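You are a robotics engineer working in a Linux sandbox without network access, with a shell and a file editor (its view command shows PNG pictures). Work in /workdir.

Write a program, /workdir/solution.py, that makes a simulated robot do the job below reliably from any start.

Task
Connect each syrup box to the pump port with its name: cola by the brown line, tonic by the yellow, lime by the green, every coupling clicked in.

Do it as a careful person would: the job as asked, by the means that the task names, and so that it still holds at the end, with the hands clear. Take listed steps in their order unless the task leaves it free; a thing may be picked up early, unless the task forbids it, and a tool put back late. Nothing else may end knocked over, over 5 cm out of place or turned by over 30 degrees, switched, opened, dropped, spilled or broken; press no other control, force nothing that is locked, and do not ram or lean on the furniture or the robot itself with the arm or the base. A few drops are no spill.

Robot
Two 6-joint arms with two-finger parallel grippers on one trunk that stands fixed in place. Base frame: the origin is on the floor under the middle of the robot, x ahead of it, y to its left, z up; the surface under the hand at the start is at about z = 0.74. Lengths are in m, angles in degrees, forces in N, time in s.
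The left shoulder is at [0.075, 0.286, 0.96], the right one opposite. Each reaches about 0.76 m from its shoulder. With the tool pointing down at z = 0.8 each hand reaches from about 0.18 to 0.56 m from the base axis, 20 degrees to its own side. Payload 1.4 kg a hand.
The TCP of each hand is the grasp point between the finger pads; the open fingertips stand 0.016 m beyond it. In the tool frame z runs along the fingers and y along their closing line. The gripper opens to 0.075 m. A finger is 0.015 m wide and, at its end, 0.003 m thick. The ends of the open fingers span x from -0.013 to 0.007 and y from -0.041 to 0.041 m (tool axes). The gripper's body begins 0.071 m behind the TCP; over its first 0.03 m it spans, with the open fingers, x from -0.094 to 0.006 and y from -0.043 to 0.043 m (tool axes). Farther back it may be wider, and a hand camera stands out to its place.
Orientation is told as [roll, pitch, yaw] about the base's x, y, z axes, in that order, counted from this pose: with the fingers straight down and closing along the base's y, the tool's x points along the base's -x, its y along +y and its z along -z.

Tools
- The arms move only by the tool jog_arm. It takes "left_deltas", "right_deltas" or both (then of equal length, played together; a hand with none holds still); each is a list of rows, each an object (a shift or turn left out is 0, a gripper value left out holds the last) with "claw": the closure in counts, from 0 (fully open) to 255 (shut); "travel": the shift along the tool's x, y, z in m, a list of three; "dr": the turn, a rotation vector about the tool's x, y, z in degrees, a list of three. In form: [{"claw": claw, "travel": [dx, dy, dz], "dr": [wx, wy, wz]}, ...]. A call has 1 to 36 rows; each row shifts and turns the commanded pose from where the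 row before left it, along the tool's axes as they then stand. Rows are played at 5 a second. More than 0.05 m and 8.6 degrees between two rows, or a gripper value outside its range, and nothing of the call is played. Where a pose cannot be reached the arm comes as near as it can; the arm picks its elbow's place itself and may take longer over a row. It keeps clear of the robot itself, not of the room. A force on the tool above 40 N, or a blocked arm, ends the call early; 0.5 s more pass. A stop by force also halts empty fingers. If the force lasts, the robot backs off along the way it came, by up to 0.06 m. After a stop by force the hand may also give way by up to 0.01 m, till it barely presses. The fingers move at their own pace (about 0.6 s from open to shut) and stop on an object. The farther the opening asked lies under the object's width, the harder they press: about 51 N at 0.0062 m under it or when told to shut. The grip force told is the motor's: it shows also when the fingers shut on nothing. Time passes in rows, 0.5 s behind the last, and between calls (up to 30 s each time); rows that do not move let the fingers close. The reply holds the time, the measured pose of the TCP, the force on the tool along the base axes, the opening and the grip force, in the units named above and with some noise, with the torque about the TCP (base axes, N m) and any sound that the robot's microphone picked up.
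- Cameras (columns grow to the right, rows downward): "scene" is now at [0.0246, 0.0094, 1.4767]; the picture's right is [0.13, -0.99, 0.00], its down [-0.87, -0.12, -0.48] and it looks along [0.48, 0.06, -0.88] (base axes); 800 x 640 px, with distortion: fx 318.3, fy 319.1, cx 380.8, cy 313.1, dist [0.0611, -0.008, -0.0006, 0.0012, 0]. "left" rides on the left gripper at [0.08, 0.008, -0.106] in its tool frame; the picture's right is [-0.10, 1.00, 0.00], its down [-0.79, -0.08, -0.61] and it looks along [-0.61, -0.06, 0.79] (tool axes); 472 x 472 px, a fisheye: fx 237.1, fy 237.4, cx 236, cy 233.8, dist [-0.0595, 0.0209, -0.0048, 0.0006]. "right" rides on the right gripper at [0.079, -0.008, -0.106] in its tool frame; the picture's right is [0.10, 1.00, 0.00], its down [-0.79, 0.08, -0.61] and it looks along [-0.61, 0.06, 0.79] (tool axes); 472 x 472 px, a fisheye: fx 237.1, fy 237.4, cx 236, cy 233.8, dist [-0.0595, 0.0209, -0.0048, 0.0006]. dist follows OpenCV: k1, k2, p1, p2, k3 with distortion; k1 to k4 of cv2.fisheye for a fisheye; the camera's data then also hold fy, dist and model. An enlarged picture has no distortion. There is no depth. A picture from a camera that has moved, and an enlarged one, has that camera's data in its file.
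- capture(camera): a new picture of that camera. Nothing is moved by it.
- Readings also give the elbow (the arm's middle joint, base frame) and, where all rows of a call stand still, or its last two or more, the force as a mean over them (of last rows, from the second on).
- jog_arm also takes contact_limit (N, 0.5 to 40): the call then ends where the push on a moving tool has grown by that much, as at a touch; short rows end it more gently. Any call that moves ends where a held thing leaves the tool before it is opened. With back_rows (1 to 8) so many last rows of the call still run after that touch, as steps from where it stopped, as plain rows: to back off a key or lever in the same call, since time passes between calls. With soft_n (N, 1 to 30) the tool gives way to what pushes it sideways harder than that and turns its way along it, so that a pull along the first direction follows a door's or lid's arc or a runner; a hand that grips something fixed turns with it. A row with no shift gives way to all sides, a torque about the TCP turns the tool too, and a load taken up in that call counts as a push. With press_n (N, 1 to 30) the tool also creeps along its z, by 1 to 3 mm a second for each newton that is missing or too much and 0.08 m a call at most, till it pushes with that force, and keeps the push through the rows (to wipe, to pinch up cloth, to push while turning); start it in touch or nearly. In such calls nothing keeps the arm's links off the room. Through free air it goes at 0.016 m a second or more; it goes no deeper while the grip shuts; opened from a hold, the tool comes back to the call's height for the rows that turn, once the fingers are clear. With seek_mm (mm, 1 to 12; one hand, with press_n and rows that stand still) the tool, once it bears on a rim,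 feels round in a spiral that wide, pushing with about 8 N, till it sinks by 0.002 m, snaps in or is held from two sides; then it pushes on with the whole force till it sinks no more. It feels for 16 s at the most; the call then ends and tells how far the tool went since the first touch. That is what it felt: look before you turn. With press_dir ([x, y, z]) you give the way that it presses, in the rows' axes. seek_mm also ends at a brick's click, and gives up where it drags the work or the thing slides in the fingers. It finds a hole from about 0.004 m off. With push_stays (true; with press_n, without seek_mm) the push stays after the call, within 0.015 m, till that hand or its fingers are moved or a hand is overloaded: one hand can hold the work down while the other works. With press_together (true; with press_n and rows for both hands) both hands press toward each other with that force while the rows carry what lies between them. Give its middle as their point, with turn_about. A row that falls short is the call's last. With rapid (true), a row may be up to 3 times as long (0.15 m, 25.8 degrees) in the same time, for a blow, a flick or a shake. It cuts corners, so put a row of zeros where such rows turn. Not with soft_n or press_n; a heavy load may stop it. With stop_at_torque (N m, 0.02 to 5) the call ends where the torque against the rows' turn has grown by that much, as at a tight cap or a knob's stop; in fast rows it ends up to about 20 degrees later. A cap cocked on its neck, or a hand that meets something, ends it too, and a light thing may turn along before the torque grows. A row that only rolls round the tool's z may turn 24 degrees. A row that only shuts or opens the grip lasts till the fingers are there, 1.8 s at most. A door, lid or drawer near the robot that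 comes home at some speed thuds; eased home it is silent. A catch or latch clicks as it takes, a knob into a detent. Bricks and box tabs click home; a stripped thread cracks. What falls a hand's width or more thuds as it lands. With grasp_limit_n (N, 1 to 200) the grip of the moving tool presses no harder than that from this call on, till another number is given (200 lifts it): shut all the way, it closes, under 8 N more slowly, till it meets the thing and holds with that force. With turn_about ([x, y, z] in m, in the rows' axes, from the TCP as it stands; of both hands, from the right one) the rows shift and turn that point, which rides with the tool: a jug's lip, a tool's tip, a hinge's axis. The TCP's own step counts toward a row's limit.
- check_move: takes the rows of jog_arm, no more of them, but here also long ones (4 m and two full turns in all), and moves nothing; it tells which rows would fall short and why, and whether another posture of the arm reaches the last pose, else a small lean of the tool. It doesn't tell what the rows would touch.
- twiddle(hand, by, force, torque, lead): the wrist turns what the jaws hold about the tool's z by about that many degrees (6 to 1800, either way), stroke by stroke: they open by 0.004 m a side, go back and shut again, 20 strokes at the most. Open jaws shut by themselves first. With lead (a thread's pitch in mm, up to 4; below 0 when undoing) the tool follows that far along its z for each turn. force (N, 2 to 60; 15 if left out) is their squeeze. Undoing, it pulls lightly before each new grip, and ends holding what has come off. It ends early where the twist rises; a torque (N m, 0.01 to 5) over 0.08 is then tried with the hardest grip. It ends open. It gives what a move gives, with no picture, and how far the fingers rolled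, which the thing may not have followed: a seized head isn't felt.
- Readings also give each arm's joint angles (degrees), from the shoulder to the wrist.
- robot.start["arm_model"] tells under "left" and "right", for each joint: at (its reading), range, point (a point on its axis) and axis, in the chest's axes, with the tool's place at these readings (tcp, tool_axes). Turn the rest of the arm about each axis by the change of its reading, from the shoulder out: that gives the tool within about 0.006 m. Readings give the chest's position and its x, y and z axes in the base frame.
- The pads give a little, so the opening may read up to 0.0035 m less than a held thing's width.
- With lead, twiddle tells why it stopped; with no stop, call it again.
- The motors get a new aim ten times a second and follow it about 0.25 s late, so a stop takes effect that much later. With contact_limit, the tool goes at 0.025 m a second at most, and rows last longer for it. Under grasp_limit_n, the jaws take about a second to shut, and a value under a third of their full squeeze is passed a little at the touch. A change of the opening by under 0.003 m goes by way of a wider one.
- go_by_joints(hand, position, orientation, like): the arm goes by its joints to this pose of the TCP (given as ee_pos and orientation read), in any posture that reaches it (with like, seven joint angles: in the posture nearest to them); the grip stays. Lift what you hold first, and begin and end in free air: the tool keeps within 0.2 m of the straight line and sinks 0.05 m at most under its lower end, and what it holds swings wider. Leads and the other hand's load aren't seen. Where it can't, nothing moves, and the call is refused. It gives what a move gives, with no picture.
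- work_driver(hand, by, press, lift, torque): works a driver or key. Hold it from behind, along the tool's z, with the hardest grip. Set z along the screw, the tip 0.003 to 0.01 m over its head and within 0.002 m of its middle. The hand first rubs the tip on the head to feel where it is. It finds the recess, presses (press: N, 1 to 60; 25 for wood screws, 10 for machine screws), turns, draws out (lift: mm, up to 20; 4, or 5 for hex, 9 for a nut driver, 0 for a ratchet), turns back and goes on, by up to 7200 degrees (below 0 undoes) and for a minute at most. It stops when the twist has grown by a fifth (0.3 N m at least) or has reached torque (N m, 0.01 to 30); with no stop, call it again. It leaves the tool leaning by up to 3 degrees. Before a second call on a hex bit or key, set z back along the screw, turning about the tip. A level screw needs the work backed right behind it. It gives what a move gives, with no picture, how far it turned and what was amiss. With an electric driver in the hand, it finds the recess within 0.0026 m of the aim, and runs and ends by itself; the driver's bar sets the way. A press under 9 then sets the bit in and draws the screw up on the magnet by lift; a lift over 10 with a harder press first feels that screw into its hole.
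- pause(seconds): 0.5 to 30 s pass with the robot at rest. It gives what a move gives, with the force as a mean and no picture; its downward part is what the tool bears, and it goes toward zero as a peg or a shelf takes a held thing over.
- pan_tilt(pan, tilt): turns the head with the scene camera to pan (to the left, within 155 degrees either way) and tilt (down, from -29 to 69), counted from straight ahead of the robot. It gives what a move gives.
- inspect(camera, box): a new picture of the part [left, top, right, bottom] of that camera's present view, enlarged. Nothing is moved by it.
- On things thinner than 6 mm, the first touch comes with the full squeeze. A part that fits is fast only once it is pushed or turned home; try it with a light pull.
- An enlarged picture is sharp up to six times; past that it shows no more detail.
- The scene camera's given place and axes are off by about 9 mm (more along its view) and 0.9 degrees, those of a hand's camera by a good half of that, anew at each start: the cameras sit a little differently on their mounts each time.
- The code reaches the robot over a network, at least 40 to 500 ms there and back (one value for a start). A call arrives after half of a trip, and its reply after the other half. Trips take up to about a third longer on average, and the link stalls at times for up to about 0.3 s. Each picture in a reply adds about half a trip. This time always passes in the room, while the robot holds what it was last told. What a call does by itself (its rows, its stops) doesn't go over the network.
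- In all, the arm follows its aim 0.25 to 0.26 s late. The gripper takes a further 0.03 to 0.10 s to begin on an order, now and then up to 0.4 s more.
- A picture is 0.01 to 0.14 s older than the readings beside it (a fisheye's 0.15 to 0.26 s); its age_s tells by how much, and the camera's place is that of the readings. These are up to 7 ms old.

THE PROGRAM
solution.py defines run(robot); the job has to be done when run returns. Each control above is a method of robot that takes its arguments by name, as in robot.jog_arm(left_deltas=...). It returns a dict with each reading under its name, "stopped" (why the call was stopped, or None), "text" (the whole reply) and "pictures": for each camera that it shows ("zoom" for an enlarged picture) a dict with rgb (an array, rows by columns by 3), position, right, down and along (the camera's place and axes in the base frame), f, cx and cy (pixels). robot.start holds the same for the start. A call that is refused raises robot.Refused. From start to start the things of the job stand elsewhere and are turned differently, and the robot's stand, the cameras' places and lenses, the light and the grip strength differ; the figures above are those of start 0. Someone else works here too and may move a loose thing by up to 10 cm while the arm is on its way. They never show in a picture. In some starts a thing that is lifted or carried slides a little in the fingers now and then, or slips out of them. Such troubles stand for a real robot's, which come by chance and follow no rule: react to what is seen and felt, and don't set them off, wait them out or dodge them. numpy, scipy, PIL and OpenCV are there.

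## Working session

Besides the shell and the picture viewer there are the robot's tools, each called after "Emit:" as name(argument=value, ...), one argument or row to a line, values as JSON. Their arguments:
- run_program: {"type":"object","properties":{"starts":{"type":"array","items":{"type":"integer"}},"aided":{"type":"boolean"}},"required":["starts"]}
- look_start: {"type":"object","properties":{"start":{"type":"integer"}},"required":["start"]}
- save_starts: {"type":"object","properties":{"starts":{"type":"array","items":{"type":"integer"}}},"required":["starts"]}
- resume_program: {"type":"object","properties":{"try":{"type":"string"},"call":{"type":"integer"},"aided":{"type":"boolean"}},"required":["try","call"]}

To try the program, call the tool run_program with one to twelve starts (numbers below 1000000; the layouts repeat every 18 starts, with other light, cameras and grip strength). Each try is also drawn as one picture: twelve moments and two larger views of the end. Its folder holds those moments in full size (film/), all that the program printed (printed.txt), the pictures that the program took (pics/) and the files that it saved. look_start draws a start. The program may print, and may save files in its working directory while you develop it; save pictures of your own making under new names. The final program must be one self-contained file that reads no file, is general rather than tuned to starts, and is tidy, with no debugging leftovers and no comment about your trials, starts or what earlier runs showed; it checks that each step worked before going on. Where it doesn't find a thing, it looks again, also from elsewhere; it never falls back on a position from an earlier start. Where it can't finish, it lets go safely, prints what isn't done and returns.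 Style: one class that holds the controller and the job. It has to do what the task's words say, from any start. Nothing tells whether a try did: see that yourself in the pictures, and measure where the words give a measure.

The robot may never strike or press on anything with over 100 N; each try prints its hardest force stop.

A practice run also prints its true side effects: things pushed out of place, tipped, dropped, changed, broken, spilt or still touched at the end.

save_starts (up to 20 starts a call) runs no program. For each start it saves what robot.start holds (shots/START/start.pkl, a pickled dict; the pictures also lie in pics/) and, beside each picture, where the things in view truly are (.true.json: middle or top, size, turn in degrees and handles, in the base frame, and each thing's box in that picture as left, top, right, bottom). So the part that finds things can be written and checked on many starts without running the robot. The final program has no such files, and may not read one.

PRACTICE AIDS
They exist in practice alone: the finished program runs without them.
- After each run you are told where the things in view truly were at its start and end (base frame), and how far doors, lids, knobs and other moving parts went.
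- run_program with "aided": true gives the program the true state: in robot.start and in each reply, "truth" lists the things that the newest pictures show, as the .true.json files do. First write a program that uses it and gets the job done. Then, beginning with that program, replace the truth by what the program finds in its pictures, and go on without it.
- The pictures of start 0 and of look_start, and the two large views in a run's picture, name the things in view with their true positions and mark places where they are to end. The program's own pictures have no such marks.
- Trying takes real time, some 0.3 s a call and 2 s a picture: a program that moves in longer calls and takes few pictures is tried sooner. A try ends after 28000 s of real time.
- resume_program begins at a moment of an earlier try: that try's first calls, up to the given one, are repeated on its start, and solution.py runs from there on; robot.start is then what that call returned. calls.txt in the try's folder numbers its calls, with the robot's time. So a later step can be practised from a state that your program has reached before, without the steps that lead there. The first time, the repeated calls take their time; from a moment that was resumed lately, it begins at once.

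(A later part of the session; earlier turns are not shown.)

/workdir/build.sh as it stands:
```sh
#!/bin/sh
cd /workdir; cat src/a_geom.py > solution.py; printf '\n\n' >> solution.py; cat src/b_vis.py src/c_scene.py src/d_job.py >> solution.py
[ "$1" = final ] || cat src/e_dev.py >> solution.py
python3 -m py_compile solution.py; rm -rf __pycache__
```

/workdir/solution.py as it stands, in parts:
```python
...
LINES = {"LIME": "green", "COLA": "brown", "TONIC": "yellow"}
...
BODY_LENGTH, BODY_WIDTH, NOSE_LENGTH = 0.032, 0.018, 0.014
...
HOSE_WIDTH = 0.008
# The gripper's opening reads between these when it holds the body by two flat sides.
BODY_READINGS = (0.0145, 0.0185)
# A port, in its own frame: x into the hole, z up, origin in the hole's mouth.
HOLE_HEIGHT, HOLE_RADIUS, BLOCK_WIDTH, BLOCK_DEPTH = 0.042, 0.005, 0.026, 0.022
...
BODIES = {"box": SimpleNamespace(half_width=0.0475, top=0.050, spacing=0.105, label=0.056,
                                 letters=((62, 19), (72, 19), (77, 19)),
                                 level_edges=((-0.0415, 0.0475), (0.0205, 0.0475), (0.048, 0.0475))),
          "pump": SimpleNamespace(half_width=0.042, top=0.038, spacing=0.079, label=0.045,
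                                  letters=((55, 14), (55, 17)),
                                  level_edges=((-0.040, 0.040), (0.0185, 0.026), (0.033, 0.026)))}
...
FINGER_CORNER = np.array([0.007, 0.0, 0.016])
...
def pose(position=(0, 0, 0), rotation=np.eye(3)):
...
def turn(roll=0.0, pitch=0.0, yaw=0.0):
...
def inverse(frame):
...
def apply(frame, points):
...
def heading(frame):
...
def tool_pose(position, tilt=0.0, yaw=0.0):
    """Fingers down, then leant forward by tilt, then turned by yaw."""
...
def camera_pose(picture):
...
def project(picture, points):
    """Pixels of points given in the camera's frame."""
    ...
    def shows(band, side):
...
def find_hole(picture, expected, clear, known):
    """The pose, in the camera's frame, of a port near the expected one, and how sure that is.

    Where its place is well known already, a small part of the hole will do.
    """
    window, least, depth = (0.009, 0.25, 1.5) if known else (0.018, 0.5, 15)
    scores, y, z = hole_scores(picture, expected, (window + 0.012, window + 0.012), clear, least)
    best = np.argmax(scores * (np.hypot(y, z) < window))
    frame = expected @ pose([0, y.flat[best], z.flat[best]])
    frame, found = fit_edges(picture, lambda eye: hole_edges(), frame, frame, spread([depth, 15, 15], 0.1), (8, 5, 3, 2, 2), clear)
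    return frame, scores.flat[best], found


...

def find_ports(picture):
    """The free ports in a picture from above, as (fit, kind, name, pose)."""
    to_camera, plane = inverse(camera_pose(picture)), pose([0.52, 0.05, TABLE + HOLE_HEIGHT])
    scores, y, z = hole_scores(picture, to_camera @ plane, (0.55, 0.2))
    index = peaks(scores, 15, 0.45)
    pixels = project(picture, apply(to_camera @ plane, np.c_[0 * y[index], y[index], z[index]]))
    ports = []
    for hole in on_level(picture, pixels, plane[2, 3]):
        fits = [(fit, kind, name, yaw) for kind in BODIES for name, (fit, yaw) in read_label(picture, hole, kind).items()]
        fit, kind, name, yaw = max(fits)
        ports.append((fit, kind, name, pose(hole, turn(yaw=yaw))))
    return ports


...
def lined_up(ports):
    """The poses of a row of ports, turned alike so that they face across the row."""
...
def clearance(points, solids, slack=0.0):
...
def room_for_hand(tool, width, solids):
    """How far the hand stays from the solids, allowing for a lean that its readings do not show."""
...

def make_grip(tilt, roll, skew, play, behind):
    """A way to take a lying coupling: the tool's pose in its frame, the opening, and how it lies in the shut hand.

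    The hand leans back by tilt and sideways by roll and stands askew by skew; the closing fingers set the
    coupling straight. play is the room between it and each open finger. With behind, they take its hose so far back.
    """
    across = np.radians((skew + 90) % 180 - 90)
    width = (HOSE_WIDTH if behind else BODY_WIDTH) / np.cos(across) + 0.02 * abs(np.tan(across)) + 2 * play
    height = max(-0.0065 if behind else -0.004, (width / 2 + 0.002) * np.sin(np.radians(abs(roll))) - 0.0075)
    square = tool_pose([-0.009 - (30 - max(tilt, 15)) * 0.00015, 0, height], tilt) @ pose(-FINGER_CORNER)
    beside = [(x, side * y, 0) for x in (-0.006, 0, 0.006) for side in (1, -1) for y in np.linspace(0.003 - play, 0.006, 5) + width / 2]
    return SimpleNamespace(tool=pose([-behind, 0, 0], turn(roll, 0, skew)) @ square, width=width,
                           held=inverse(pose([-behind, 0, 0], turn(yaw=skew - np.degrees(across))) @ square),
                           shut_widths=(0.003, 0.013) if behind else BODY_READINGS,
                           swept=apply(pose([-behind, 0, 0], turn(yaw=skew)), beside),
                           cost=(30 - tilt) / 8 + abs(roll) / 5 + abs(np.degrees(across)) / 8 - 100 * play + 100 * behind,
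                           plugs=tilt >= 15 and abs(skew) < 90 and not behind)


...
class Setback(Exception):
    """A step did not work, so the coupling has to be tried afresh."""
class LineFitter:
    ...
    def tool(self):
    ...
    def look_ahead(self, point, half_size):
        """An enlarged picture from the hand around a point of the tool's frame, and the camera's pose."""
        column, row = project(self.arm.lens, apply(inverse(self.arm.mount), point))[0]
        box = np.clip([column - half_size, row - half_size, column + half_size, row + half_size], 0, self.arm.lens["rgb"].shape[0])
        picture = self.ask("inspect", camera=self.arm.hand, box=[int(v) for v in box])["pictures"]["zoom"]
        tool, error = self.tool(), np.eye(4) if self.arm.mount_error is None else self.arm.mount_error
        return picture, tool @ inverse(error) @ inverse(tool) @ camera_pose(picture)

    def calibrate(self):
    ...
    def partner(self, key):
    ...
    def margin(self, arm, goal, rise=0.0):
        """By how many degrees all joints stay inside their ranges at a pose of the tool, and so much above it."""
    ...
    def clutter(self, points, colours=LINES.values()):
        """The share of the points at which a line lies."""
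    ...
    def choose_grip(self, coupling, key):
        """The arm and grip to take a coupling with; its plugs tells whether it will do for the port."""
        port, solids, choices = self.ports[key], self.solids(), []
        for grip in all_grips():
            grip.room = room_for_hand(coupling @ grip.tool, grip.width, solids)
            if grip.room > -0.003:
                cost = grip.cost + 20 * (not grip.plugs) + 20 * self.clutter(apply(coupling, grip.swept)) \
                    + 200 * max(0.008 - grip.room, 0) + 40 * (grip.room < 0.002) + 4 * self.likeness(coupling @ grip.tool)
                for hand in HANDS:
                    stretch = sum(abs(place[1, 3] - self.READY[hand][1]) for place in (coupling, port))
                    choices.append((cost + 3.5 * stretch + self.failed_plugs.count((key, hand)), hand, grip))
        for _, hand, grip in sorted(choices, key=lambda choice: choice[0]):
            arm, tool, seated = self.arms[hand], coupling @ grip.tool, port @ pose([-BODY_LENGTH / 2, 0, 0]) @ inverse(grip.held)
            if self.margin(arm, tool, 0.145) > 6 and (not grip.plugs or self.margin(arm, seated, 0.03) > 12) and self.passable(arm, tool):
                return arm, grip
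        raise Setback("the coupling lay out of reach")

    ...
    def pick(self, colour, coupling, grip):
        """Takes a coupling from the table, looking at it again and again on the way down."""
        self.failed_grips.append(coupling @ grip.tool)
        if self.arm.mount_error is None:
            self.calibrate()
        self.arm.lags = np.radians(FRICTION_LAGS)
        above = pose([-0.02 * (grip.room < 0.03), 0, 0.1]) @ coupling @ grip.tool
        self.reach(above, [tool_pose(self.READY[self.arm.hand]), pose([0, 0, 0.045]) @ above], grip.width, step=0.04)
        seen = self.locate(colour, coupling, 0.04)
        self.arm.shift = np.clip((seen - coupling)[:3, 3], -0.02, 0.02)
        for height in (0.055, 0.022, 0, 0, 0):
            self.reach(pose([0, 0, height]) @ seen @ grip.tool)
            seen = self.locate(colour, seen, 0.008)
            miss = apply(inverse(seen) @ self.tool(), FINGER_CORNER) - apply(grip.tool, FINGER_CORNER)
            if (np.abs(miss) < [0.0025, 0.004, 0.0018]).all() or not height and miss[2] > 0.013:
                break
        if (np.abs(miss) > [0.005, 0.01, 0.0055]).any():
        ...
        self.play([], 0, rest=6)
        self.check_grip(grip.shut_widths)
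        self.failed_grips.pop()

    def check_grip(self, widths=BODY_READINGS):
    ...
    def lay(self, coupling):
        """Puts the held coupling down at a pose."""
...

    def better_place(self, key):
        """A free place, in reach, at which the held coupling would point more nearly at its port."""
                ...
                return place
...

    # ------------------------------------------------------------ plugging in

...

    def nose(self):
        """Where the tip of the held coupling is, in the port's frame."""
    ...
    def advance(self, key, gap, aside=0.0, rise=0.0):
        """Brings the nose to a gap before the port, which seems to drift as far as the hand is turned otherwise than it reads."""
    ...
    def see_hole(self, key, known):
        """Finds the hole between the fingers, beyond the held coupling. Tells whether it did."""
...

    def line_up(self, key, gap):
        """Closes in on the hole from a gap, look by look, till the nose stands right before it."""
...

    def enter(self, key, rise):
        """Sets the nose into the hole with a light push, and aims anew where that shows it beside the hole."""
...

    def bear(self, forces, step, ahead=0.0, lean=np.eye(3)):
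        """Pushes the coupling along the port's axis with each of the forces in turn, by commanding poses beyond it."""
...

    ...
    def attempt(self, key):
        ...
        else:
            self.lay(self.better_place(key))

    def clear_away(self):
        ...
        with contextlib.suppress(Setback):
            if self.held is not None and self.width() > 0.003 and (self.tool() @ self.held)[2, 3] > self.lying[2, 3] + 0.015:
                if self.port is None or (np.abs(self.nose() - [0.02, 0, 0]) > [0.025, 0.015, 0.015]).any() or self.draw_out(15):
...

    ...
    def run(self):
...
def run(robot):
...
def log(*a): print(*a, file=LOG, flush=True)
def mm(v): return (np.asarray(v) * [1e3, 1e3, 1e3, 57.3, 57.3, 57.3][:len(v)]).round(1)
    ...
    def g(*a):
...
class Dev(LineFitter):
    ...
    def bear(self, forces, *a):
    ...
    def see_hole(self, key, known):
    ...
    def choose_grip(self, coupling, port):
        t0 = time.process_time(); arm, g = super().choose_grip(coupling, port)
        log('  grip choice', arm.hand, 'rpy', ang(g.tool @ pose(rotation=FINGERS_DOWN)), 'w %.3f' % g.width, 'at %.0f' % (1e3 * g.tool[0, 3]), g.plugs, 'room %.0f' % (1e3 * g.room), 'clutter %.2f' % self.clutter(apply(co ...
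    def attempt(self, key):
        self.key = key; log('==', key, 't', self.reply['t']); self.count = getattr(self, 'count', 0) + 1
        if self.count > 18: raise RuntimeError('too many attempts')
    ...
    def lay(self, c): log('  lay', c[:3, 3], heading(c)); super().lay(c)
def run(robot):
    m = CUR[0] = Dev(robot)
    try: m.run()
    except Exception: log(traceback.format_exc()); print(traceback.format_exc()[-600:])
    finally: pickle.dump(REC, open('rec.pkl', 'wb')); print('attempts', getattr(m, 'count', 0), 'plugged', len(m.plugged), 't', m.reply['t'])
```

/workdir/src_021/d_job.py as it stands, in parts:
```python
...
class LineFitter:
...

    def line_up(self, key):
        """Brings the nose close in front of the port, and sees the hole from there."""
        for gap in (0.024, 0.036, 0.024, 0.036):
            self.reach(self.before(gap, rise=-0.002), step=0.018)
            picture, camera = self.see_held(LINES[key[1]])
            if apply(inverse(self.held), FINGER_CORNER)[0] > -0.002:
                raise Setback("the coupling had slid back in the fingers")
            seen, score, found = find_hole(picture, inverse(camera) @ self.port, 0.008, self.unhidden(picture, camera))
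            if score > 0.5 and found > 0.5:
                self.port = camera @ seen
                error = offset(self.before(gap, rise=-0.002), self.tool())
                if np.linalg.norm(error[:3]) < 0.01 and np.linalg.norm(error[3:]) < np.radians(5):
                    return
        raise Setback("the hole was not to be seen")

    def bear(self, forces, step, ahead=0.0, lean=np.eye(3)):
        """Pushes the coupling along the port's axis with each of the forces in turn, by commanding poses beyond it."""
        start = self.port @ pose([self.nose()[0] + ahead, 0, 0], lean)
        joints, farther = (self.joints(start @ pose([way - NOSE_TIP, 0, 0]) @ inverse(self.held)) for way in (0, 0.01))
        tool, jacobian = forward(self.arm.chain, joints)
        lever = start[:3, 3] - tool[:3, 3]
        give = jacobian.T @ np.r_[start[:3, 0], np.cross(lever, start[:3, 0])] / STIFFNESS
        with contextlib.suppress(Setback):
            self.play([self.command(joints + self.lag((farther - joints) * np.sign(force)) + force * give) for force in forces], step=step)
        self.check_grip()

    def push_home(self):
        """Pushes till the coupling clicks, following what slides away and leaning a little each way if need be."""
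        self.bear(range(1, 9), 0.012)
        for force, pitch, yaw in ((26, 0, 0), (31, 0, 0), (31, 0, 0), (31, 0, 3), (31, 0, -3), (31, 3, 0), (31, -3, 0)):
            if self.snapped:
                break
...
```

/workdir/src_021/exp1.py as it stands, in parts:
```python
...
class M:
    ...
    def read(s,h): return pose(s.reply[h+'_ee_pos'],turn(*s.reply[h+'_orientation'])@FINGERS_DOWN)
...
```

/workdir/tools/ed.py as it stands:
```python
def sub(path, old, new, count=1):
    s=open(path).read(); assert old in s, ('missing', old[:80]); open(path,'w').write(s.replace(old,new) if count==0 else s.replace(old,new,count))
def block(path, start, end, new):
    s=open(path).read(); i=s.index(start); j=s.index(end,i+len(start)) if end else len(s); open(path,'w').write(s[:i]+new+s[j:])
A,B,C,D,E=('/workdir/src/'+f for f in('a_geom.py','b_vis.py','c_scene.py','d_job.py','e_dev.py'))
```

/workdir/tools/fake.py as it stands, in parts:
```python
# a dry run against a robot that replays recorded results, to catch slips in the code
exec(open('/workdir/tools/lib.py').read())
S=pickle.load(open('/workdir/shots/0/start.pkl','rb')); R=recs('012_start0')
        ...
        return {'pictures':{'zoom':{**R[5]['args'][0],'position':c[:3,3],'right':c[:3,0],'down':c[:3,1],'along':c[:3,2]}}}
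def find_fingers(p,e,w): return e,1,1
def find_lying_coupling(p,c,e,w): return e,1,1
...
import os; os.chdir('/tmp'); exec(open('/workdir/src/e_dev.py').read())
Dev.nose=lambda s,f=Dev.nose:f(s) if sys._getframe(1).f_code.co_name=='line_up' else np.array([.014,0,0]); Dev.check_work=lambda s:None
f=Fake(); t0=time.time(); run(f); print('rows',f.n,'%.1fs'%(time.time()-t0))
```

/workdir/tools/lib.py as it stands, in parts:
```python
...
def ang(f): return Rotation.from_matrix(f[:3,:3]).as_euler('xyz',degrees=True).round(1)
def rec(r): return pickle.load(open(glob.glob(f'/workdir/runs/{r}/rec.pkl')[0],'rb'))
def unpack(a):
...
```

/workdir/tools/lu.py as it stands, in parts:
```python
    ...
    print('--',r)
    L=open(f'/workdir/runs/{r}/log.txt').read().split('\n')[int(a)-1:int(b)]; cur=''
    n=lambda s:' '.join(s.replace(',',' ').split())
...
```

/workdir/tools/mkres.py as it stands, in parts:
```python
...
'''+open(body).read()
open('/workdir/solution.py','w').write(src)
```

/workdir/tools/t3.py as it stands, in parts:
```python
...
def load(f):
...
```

View /workdir/v/b.png

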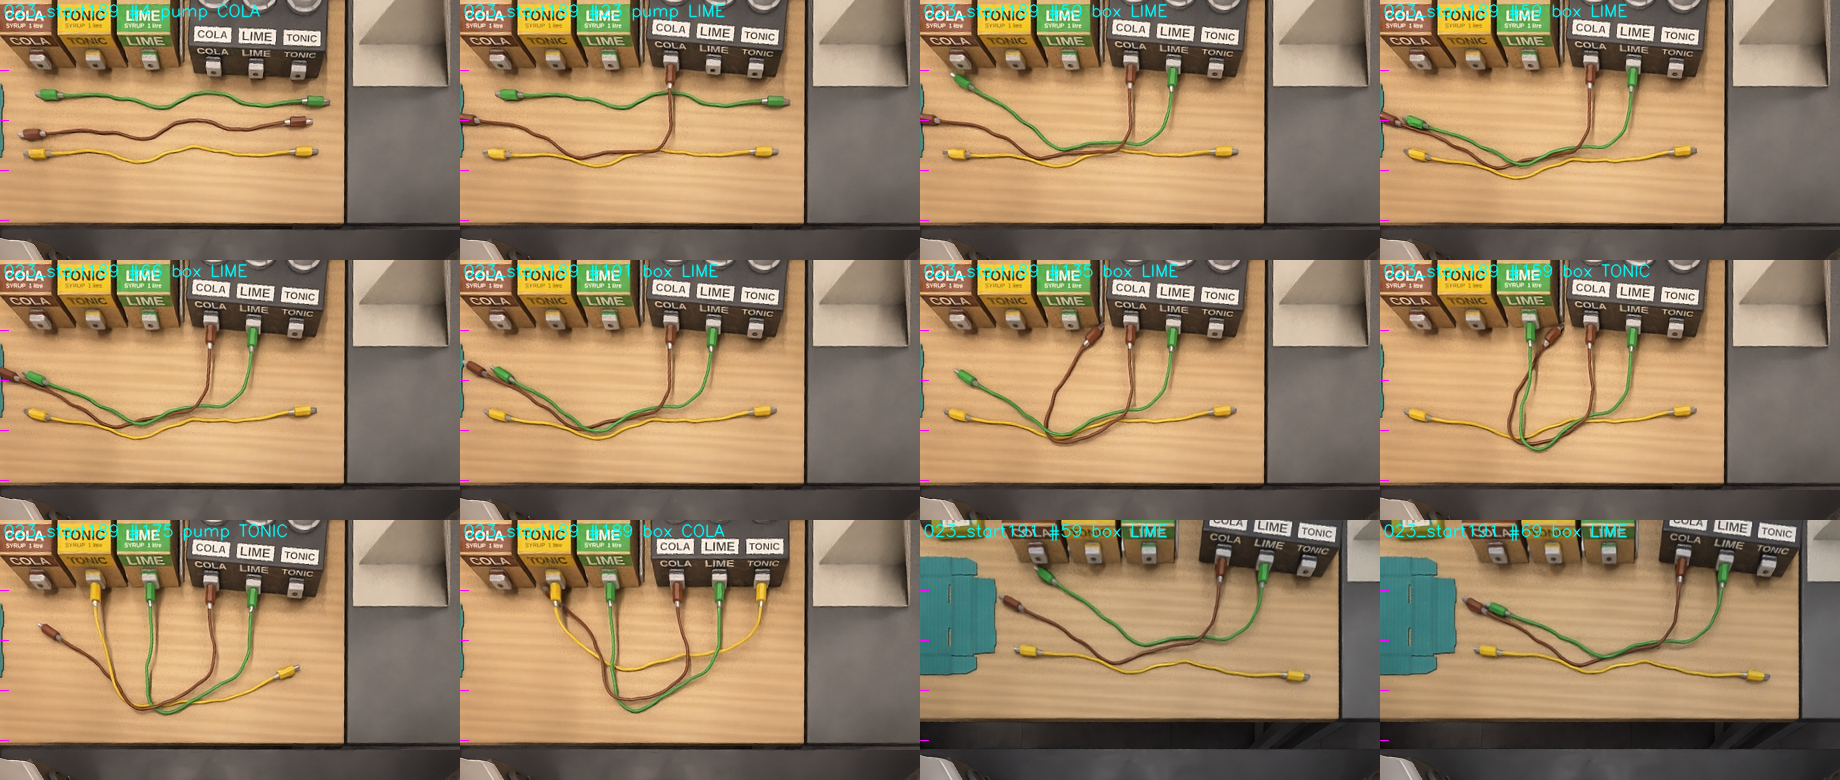

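View /workdir/v/a.png

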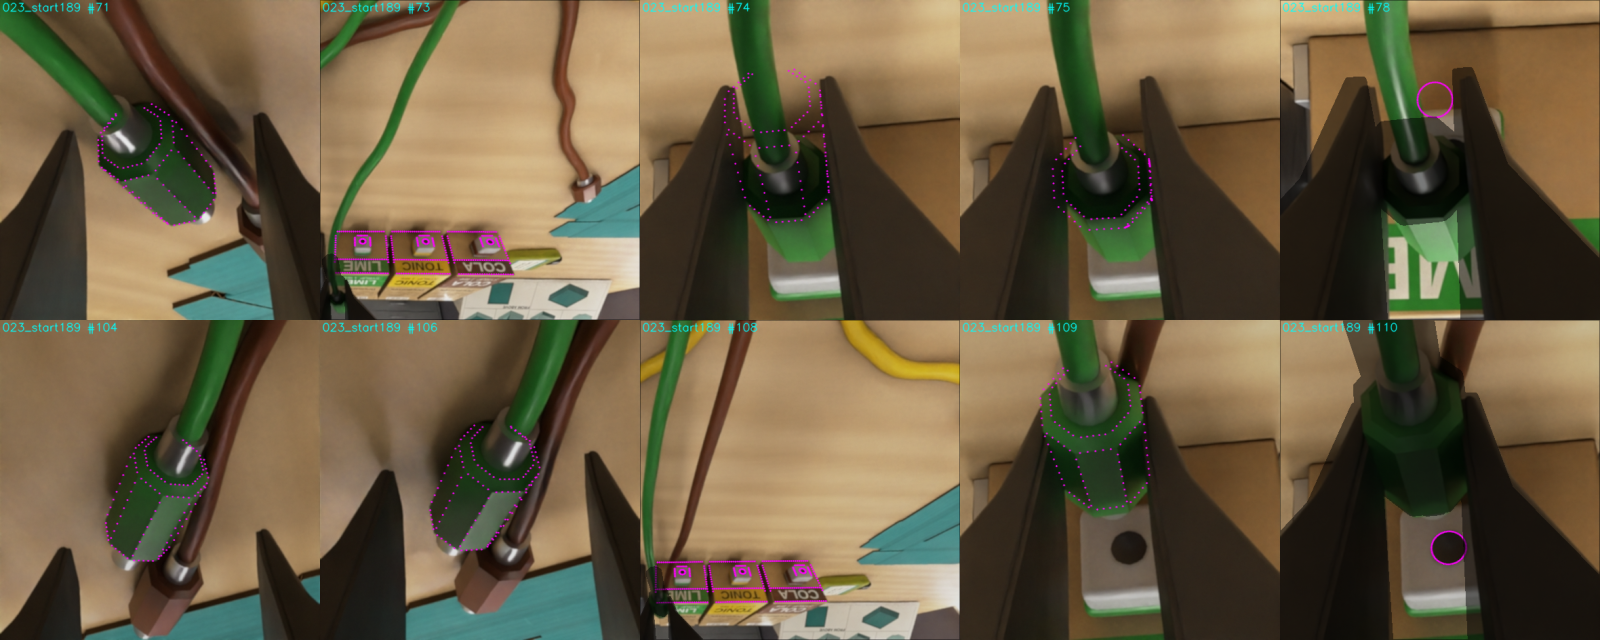

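```bash
cd /workdir && grep -h "grip choice" runs/02[13]_*/log.txt | grep -o "clutter [0-9.]*" | sort | uniq -c | awk '{printf "%s:%s ",$3,$1}'; cat > /tmp/e3.py <<'E'
exec(open('/workdir/tools/ed.py').read())
sub(D,'''        column, row = project(self.arm.lens, apply(inverse(self.arm.mount), point))[0]
''','''        error = np.eye(4) if self.arm.mount_error is None else self.arm.mount_error
        column, row = project(self.arm.lens, apply(inverse(self.arm.mount) @ error, point))[0]
''')
sub(D,'''        tool, error = self.tool(), np.eye(4) if self.arm.mount_error is None else self.arm.mount_error
        return picture, tool @ inverse(error) @ inverse(tool) @ camera_pose(picture)
''','''        return picture, self.tool() @ inverse(self.tool() @ error) @ camera_pose(picture)
''')
block(D,'    def line_up(self','    def bear(self','''    def line_up(self, key):
        """Brings the nose close before the hole and a little under it, so that the hole still shows."""
        asides, allowed = iter((0.0, 0.009, -0.009)), iter((0.0035, 0.0045, 0.006, 0.008))
        while (aside := next(asides, None)) is not None:
            self.advance(key, 0.03, aside, -0.003)
            seen = self.see_hole(key, known=False)
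            while seen and (limit := next(allowed, None)):
                self.advance(key, 0.016, 0, -0.003)
                if (seen := self.see_hole(key, known=True)) and np.hypot(*self.nose()[1:] - [0, -0.002]) < limit:
                    return
                if seen:
                    self.advance(key, 0.03, 0, -0.003)
        raise Setback("the nose could not be brought before the hole")

    def enter(self, key, rise):
        """Sets the nose into the hole with a light push, and aims anew where that shows it beside the hole."""
        aim = np.array([0.0, rise])
        for _ in range(3):
            self.line_up(key)
            for gap in (0.006, 0.004, 0.004):
                self.advance(key, gap, *aim)
                self.see_hole(key, known=True)
                if np.hypot(*self.nose()[1:] - aim) < 0.003:
                    break
            self.advance(key, -0.005, *aim)
            self.bear(range(1, 9), 0.012)
            if self.nose()[0] > 0.005 or not self.see_hole(key, known=True) or np.hypot(*self.nose()[1:]) < 0.0035:
                return
            aim -= 0.5 * self.nose()[1:]

''')
block(D,'    def line_up(self','    def enter(self','''    def line_up(self, key):
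        """Brings the nose close before the hole, always from farther off, and so low that the hole still shows."""
        known, asides = False, itertools.cycle((0.009, -0.009, 0.0))
        aside = 0.0
        for allowed in np.linspace(0.0035, 0.007, 5):
            self.advance(key, 0.03, aside, -0.003)
            if not known and not self.see_hole(key, known):
                aside = next(asides)
                continue
            self.advance(key, 0.016, 0, -0.003)
            known, aside = self.see_hole(key, known=True), 0.0
            if known and np.hypot(*self.nose()[1:] - [0, -0.002]) < allowed:
                return
        raise Setback("the nose could not be brought before the hole")

''')
sub(D,'''        known, asides = False, itertools.cycle((0.009, -0.009, 0.0))
        aside = 0.0
''','''        known, aside, asides = False, 0.0, itertools.cycle((0.009, -0.009, 0.0))
''')
sub(B,'(0.009, 0.25, 1.5) if known','(0.008, 0.3, 1.5) if known')
block(C,'def make_grip(',None,'''def make_grip(tilt=30, roll=0, skew=0, play=0.008, height=-0.004, behind=0.0):
    """A way to take a lying coupling: the tool's pose in its frame, the opening, and how it lies in the shut hand.

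    The hand leans back by tilt and sideways by roll and stands askew by skew; the closing fingers set the
    coupling straight. play is the room between it and each open finger, height that of the fingertips over its
    axis; above the axis they pass over a line that lies alongside. With behind, they take its hose so far back.
    """
    across = np.radians((skew + 90) % 180 - 90)
    width = (HOSE_WIDTH if behind else BODY_WIDTH) / np.cos(across) + 0.02 * abs(np.tan(across)) + 2 * play
    dip = (width / 2 + 0.002) * np.sin(np.radians(abs(roll)))
    square = tool_pose([-0.009 - (30 - max(tilt, 15)) * 0.00015, 0, max(height, dip - 0.0075)], tilt) @ pose(-FINGER_CORNER)
    beside = [(x, side * y, 0) for x in (-0.006, 0, 0.006) for side in (1, -1) for y in np.linspace(0.003 - play, 0.006, 5) + width / 2]
    return SimpleNamespace(tool=pose([-behind, 0, 0], turn(roll, 0, skew)) @ square, width=width, by_hose=behind > 0,
                           held=inverse(pose([-behind, 0, 0], turn(yaw=skew - np.degrees(across))) @ square),
                           swept=apply(pose([-behind, 0, 0], turn(yaw=skew)), beside), shyness=10 if height > 0 else 50,
                           cost=(30 - tilt) / 8 + abs(roll) / 5 + abs(np.degrees(across)) / 8 - 100 * play + 100 * behind + 5 * (height > 0),
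                           plugs=tilt >= 15 and abs(skew) < 90 and not behind)


def all_grips():
    rolls, skews = (0, 8, -8, 15, -15), [skew + flip for skew in range(-24, 25, 8) for flip in (0, 180)]
    styles = itertools.chain(itertools.product((30, 22, 15, 0), rolls, skews, (0.008, 0.004)),
                             itertools.product((30, 15), [0], skews, (0.008, 0.004), [0.0015]),
                             itertools.product((30, 15), rolls, (0, 16, -16), [0.009], [-0.0065], (0.035, 0.055)))
    return [make_grip(*style) for style in styles]
''')
sub(D,'20 * self.clutter(apply(coupling, grip.swept))','grip.shyness * self.clutter(apply(coupling, grip.swept))')
sub(D,'self.check_grip(grip.shut_widths)','self.check_grip(HOSE_READINGS if grip.by_hose else BODY_READINGS)')
sub(A,'''# The gripper's opening reads between these when it holds the body by two flat sides.
BODY_READINGS = (0.0145, 0.0185)
''','''# Between what the gripper's opening reads when it holds the body by two flat sides, and when it holds the hose.
BODY_READINGS, HOSE_READINGS = (0.0145, 0.0185), (0.002, 0.013)
''')
sub(D,'self.width() > 0.003 and','self.width() > HOSE_READINGS[0] and')
block(D,'    def better_place(self','    # ------------------------------------------------------------ plugging in','''    def better_place(self, key, eagerness):
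        """A free place in reach for the held coupling; the more eagerness, the more it nears and faces its port."""
        port, solids = self.ports[key], self.solids()
        side = np.sign(self.ports[self.partner(key)][1, 3] - port[1, 3])
        away = (90 - side * (heading(self.lying) - heading(port))) % 360 - 90
        others = [colour for name, colour in LINES.items() if name != key[1]]
        outline = np.array(list(itertools.product(np.arange(-0.03, 0.031, 0.005), np.arange(-0.025, 0.026, 0.005), [0])))
        target, places = apply(port, [-0.13, 0, 0]), []
        for angle, x, y in itertools.product(np.linspace(np.clip(away, -45, 45), away, 5), *2 * [np.arange(-0.08, 0.081, 0.01)]):
            place = pose(self.lying[:3, 3] + [x, y, 0], turn(yaw=heading(port) - side * angle))
            unshifted = pose(-self.arm.shift) @ place
            cost = eagerness * (abs(angle) / 10 + 10 * np.linalg.norm((place[:3, 3] - target)[:2])) + abs(angle - away) / 50 + 5 * np.hypot(x, y)
            places.append((cost + 20 * self.clutter(apply(unshifted, outline), others), place, unshifted))
        for _, place, unshifted in sorted(places, key=lambda choice: choice[0]):
            room = min(room_for_hand(unshifted @ make_grip().tool, 0.035, solids), clearance(apply(unshifted, outline), solids))
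            if room > 0.022 and self.margin(self.arm, place @ inverse(self.held), 0.125) > 0:
                return place
        return self.lying

''')
sub(D,'self.lay(self.better_place(key))','self.lay(self.better_place(key, 0 if grip.by_hose else 1))')
sub(E,"'at %.0f' % (1e3 * g.tool[0, 3])","'at', mm(apply(g.tool, FINGER_CORNER))")
sub(E,'''        self.key = key; log(''','''        if getattr(self, 'most', 99) <= getattr(self, 'count', 0): raise SystemExit
        self.key = key; log(''')
sub(E,'''    m = CUR[0] = Dev(robot)
    try: m.run()
''','''    m = CUR[0] = globals().get('resumed', Dev)(robot)
    try: m.run()
    except SystemExit: pass
''')
sub('/workdir/tools/fake.py',"co_name=='line_up'","co_name in('line_up','enter')")
E
python3 /tmp/e3.py && ./build.sh && python3 tools/fake.py && cat > tools/rs.py <<'E'
# rs.py RUN LOGLINE MOST : solution.py that resumes RUN at the attempt beginning in that log line
exec(open('/workdir/tools/lib.py').read())
import re,os
r,line,most=sys.argv[1],int(sys.argv[2]),int(sys.argv[3]); d='/workdir/runs/'+r
L=open(d+'/log.txt').read().split('\n'); t=float(L[line-1].split()[-1]); plugged=set()
for l in L[:line-1]:
    if l.startswith('=='): key=eval(l[3:l.index(')')+1])
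    if 'SNAP' in l: plugged.add(key)
ports={}; errs={}
for x in pickle.load(open(d+'/rec.pkl','rb')):
    if x['t']>t: break
    if x['fn']=='find_ports': ports.update({(k,n):p for f,k,n,p in x['out'] if f>.7})
    if x['fn']=='find_fingers': errs[x['hand']]=inverse(x['args'][1])@x['out'][0]
for kind in BODIES:
    ks=[k for k in ports if k[0]==kind]; ports.update(zip(ks,lined_up([ports[k] for k in ks])))
S=pickle.load(open(f"/workdir/shots/{int(r.split('start')[1])%18}/start.pkl",'rb'))
pickle.dump((S,ports,plugged,errs),open('/workdir/v/resume.pkl','wb'))
calls=[l.split() for l in open(d+'/calls.txt')]; print('resume at call',max(int(c[0]) for c in calls if c[0].isdigit() and float(c[1])<=t+.05),plugged)
os.system('/workdir/build.sh'); open('/workdir/solution.py','a').write(f'''
def resumed(robot):
    S, ports, plugged, errs = pickle.load(open('/workdir/v/resume.pkl', 'rb')); now = robot.start
    m = Dev(SimpleNamespace(start={{**S, 'chest position': now['chest position'], 'chest axes': now['chest axes']}}))
    m.robot, m.reply, m.ports, m.plugged, m.most = robot, now, ports, plugged, {most}
    for h, m.arm in m.arms.items():
        m.arm.mount_error = errs.get(h); m.arm.aim = m.tool()
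    sv = m.survey; m.survey = lambda wanted: sv([k for k in wanted if k not in m.plugged])
    return m
''')
E
python3 tools/rs.py 023_start189 131 2
```

```text
0.00:36 0.01:23 0.02:18 0.03:11 0.04:15 0.05:7 0.06:3 0.07:4 0.08:2 0.09:2 0.10:1 0.11:1 0.13:1 0.14:1 0.20:1 0.21:1 0.23:1 0.26:2 0.27:2 0.34:1 All three lines are connected and every coupling has clicked in.
attempts 6 plugged 6 t 133.0
rows 766 33.1s
resume at call 115 {('pump', 'LIME'), ('pump', 'COLA')}
```

Emit:
resume_program(
  try="023_start189",
  call=115,
)

```text
start 189: the program ran to its end; ended at 377 s after 76 calls; force stops 1, the hardest at 40 N; side effects: none; picture: runs/024_start189/film.png
truly, at the start (base frame, m): green line middle [0.447, 0.146, 0.744]; green coupling middle [0.453, 0.412, 0.749], turned 176.0 degrees; green coupling middle [0.441, -0.12, 0.749], turned 176.0 degrees; brown line middle [0.387, 0.18, 0.744]; brown coupling middle [0.375, 0.446, 0.749], turned 180.0 degrees; brown coupling middle [0.4, -0.086, 0.749], turned 180.0 degrees; yellow line middle [0.339, 0.169, 0.744]; yellow coupling middle [0.336, 0.435, 0.749], turned 177.0 degrees; yellow coupling middle [0.341, -0.097, 0.749], turned 178.0 degrees; lime syrup box middle [0.571, 0.2, 0.786], turned -90.0 degrees; tonic syrup box middle [0.571, 0.305, 0.786], turned -90.0 degrees; syrup pump unit middle [0.554, -0.003, 0.794], turned -92.0 degrees; cola syrup box middle [0.571, 0.41, 0.786], turned -90.0 degrees; small green bottle middle [0.265, -0.465, 0.802], turned -14.0 degrees
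truly, at the end (base frame, m): green line middle [0.353, 0.142, 0.763]; green coupling middle [0.476, 0.201, 0.782], turned -118.0 degrees; green coupling middle [0.467, 0.006, 0.781], turned -137.0 degrees; brown line middle [0.353, 0.246, 0.751]; brown coupling middle [0.399, 0.491, 0.749], turned 150.0 degrees; brown coupling middle [0.473, 0.086, 0.781], turned 167.0 degrees; yellow line middle [0.323, 0.159, 0.752]; yellow coupling middle [0.477, 0.305, 0.782], turned -144.0 degrees; yellow coupling middle [0.35, -0.078, 0.749], turned -152.0 degrees; small green bottle middle [0.265, -0.465, 0.802], turned -14.0 degrees; small purple bottle middle [0.35, -0.465, 0.802], turned 5.0 degrees; small blue bottle middle [0.265, -0.575, 0.802], turned -7.0 degrees; small orange bottle middle [0.35, -0.575, 0.802], turned 9.0 degrees; teal takeaway box left front ear middle [0.307, 0.573, 0.741], turned to -0.0 degrees (shut 90.0, open 0.0); teal takeaway box inner wall middle [0.405, 0.529, 0.741], turned to 0.0 degrees (shut 90.0, open 0.0); teal takeaway box wall top middle [0.405, 0.551, 0.741], turned to 0.0 degrees (shut 90.0, open 0.0)
truly, parts that move: teal takeaway box left front ear turns from 90 (shut) to 0 (open) degrees: 0 at the start, 0 to 0 on the way, -0 at the end; teal takeaway box inner wall turns from 90 (shut) to 0 (open) degrees: 0 at the start, 0 to 0 on the way, 0 at the end; teal takeaway box wall top turns from 90 (shut) to 0 (open) degrees: 0 at the start, 0 to 0 on the way, 0 at the end; teal takeaway box front wall turns from 90 (shut) to 0 (open) degrees: -0 at the start, -0 to -0 on the way, -0 at the end; teal takeaway box left side turns from 90 (shut) to 0 (open) degrees: 0 at the start, 0 to 0 on the way, 0 at the end; teal takeaway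 box right front ear turns from 90 (shut) to 0 (open) degrees: 0 at the start, 0 to 0 on the way, -0 at the end
attempts 2 plugged 4 t 376.5
```

```bash
cd /workdir; r=$(ls runs | tail -1); python3 tools/lu.py $r 1 200 | cut -c1-150; grep corner runs/$r/log.txt | cut -c1-40 | head -3; grep -n "lying" runs/$r/log.txt | head -7 | cut -c1-30
```

```text
-- 024_start189
== ('box', 'LIME') t 234.9
  grip choice left rpy [  0. -30.   0.] w 0.034 at [-9.   0.   1.5] True room 38 clutter 0.27 margin
  grip 0.0164 50.0
err -17.2 0.7 11.1 | #9 ST 5.6 -4.3 5.5 2.2 1.4 -5. (0.59 0.84)
err -4.5 -2.2 3.8 | held 3.2 -0.5 -0.4 -2. 0. -1.3 | #11 f 9.8 1.7 -4.9 (0.74 1.) | nose -40.8 -5.6 5.6 T
err -4.7 0.4 3.7 | held -2.1 1. -0.6 -0.3 0.5 0.1 | #13 k -0.6 0.3 -0.4 (0.78 1.) | nose -22.1 0.6 0.5 T
err -4. 0.3 4.3 | held 0.4 -0.2 0.4 0. -0.2 -0. | #15 k 0. 2.7 8. (0.35 0.35) | nose -9.6 -0.2 5.3 F
err -4.7 0.9 4.5 | held -0.3 -0.6 -1.1 -0. 0.2 0.2 | #17 k 0. 3.1 8.1 (0.34 0.38) | nose -9. -0. 3.8 F
err -4.5 -0.3 2.8 | held 0.1 0.1 1.1 -0. -0.3 -0. | #19 k 0. 4. 7.8 (0.34 0.36) | nose -8.5 -0.5 4.4 F
err -7.6 0.3 2.  bear 8 0.2 -0.8 4.2
| held 0.2 -0.2 -0.2 -0. 0.1 0.2 | #21 k 0. 2.7 7.1 (0.29 0.03) | nose 0.5 -0.9 4. F
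 bear 26 12.9 -1. 2.8
 bear 0 11.1 -1.8 1.9
 bear -3 10.1 -3.8 2.
 bear -6 7.6 -3.9 0.9
 bear 0 10.4 -3.2 2.4
  SNAP
== ('box', 'TONIC') t 313.2
  grip choice left rpy [  0. -30.  -8.] w 0.037 at [-8.9  1.3 -4. ] True room 89 clutter 0.00 margin
  grip 0.0166 49.6
err -3.8 1.9 -4. | #29 ST 12.2 -1.2 0.8 2.3 2. -4.2 (0.58 0.78)
err -1.7 -0.6 -0.7 | held 1.4 0.2 1.2 0.4 0.9 0.3 | #31 f 3. -0. -2.5 (0.83 1.) | nose -33.4 -0.5 -0.9 T
err 1.6 -0. 1.1 | held -1. -0. -0.2 -0. 0.2 -0. | #33 k -0.5 0.1 0.2 (0.77 1.) | nose -14.9 -0.1 -2.3 T
err 1.5 -0.2 1.9 | held -1. -0.4 -1. -0.1 0.3 -0.1 | #35 k -0. -2.1 7.6 (0.33 0.21) | nose -5.5 -0.5 1.6 F
err -5.2 -0.6 -0.1  bear 8 6.3 -1.6 1.2
 bear 26 13. -1.4 1.5
 bear 0 11.3 0. 0.
 bear -3 10.5 0.6 -0.1
 bear -6 9.3 0.3 -0.9
 bear 0 11.3 0.2 0.1
  SNAP
    corner [-12.4   0.1   3.4] nose [-40
    corner [-10.3  -0.9   3.9] nose [-22
    corner [-10.7  -0.7   3.5] nose [-9.
9:  #5 find_lying_coupling (0.
11:  #6 find_lying_coupling (0
13:  #7 find_lying_coupling (0
15:  #8 find_lying_coupling (0
57:  #25 find_lying_coupling (
59:  #26 find_lying_coupling (
61:  #27 find_lying_coupling (
```

```bash
cd /workdir && ls && wc -l src/* && grep -n '!' runs/024_start189/log.txt | head -20
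```

```text
build.sh
pics
runs
shots
solution.py
solution_013.py
solution_021.py
src
src_013
src_021
start0
tools
v
  176 src/a_geom.py
  379 src/b_vis.py
  158 src/c_scene.py
  538 src/d_job.py
   60 src/e_dev.py
   79 src/exp1.py
  106 src/exp2.py
   11 src/exp3.py
   22 src/r1.py
   23 src/r2.py
 1552 total
44:   ! 298.4 ['heard: snap']
81:   ! 363.6 ['heard: snap', 'stopped in row 7 (left hand): the arm was blocked; the commanded pose is now the measured one']
```

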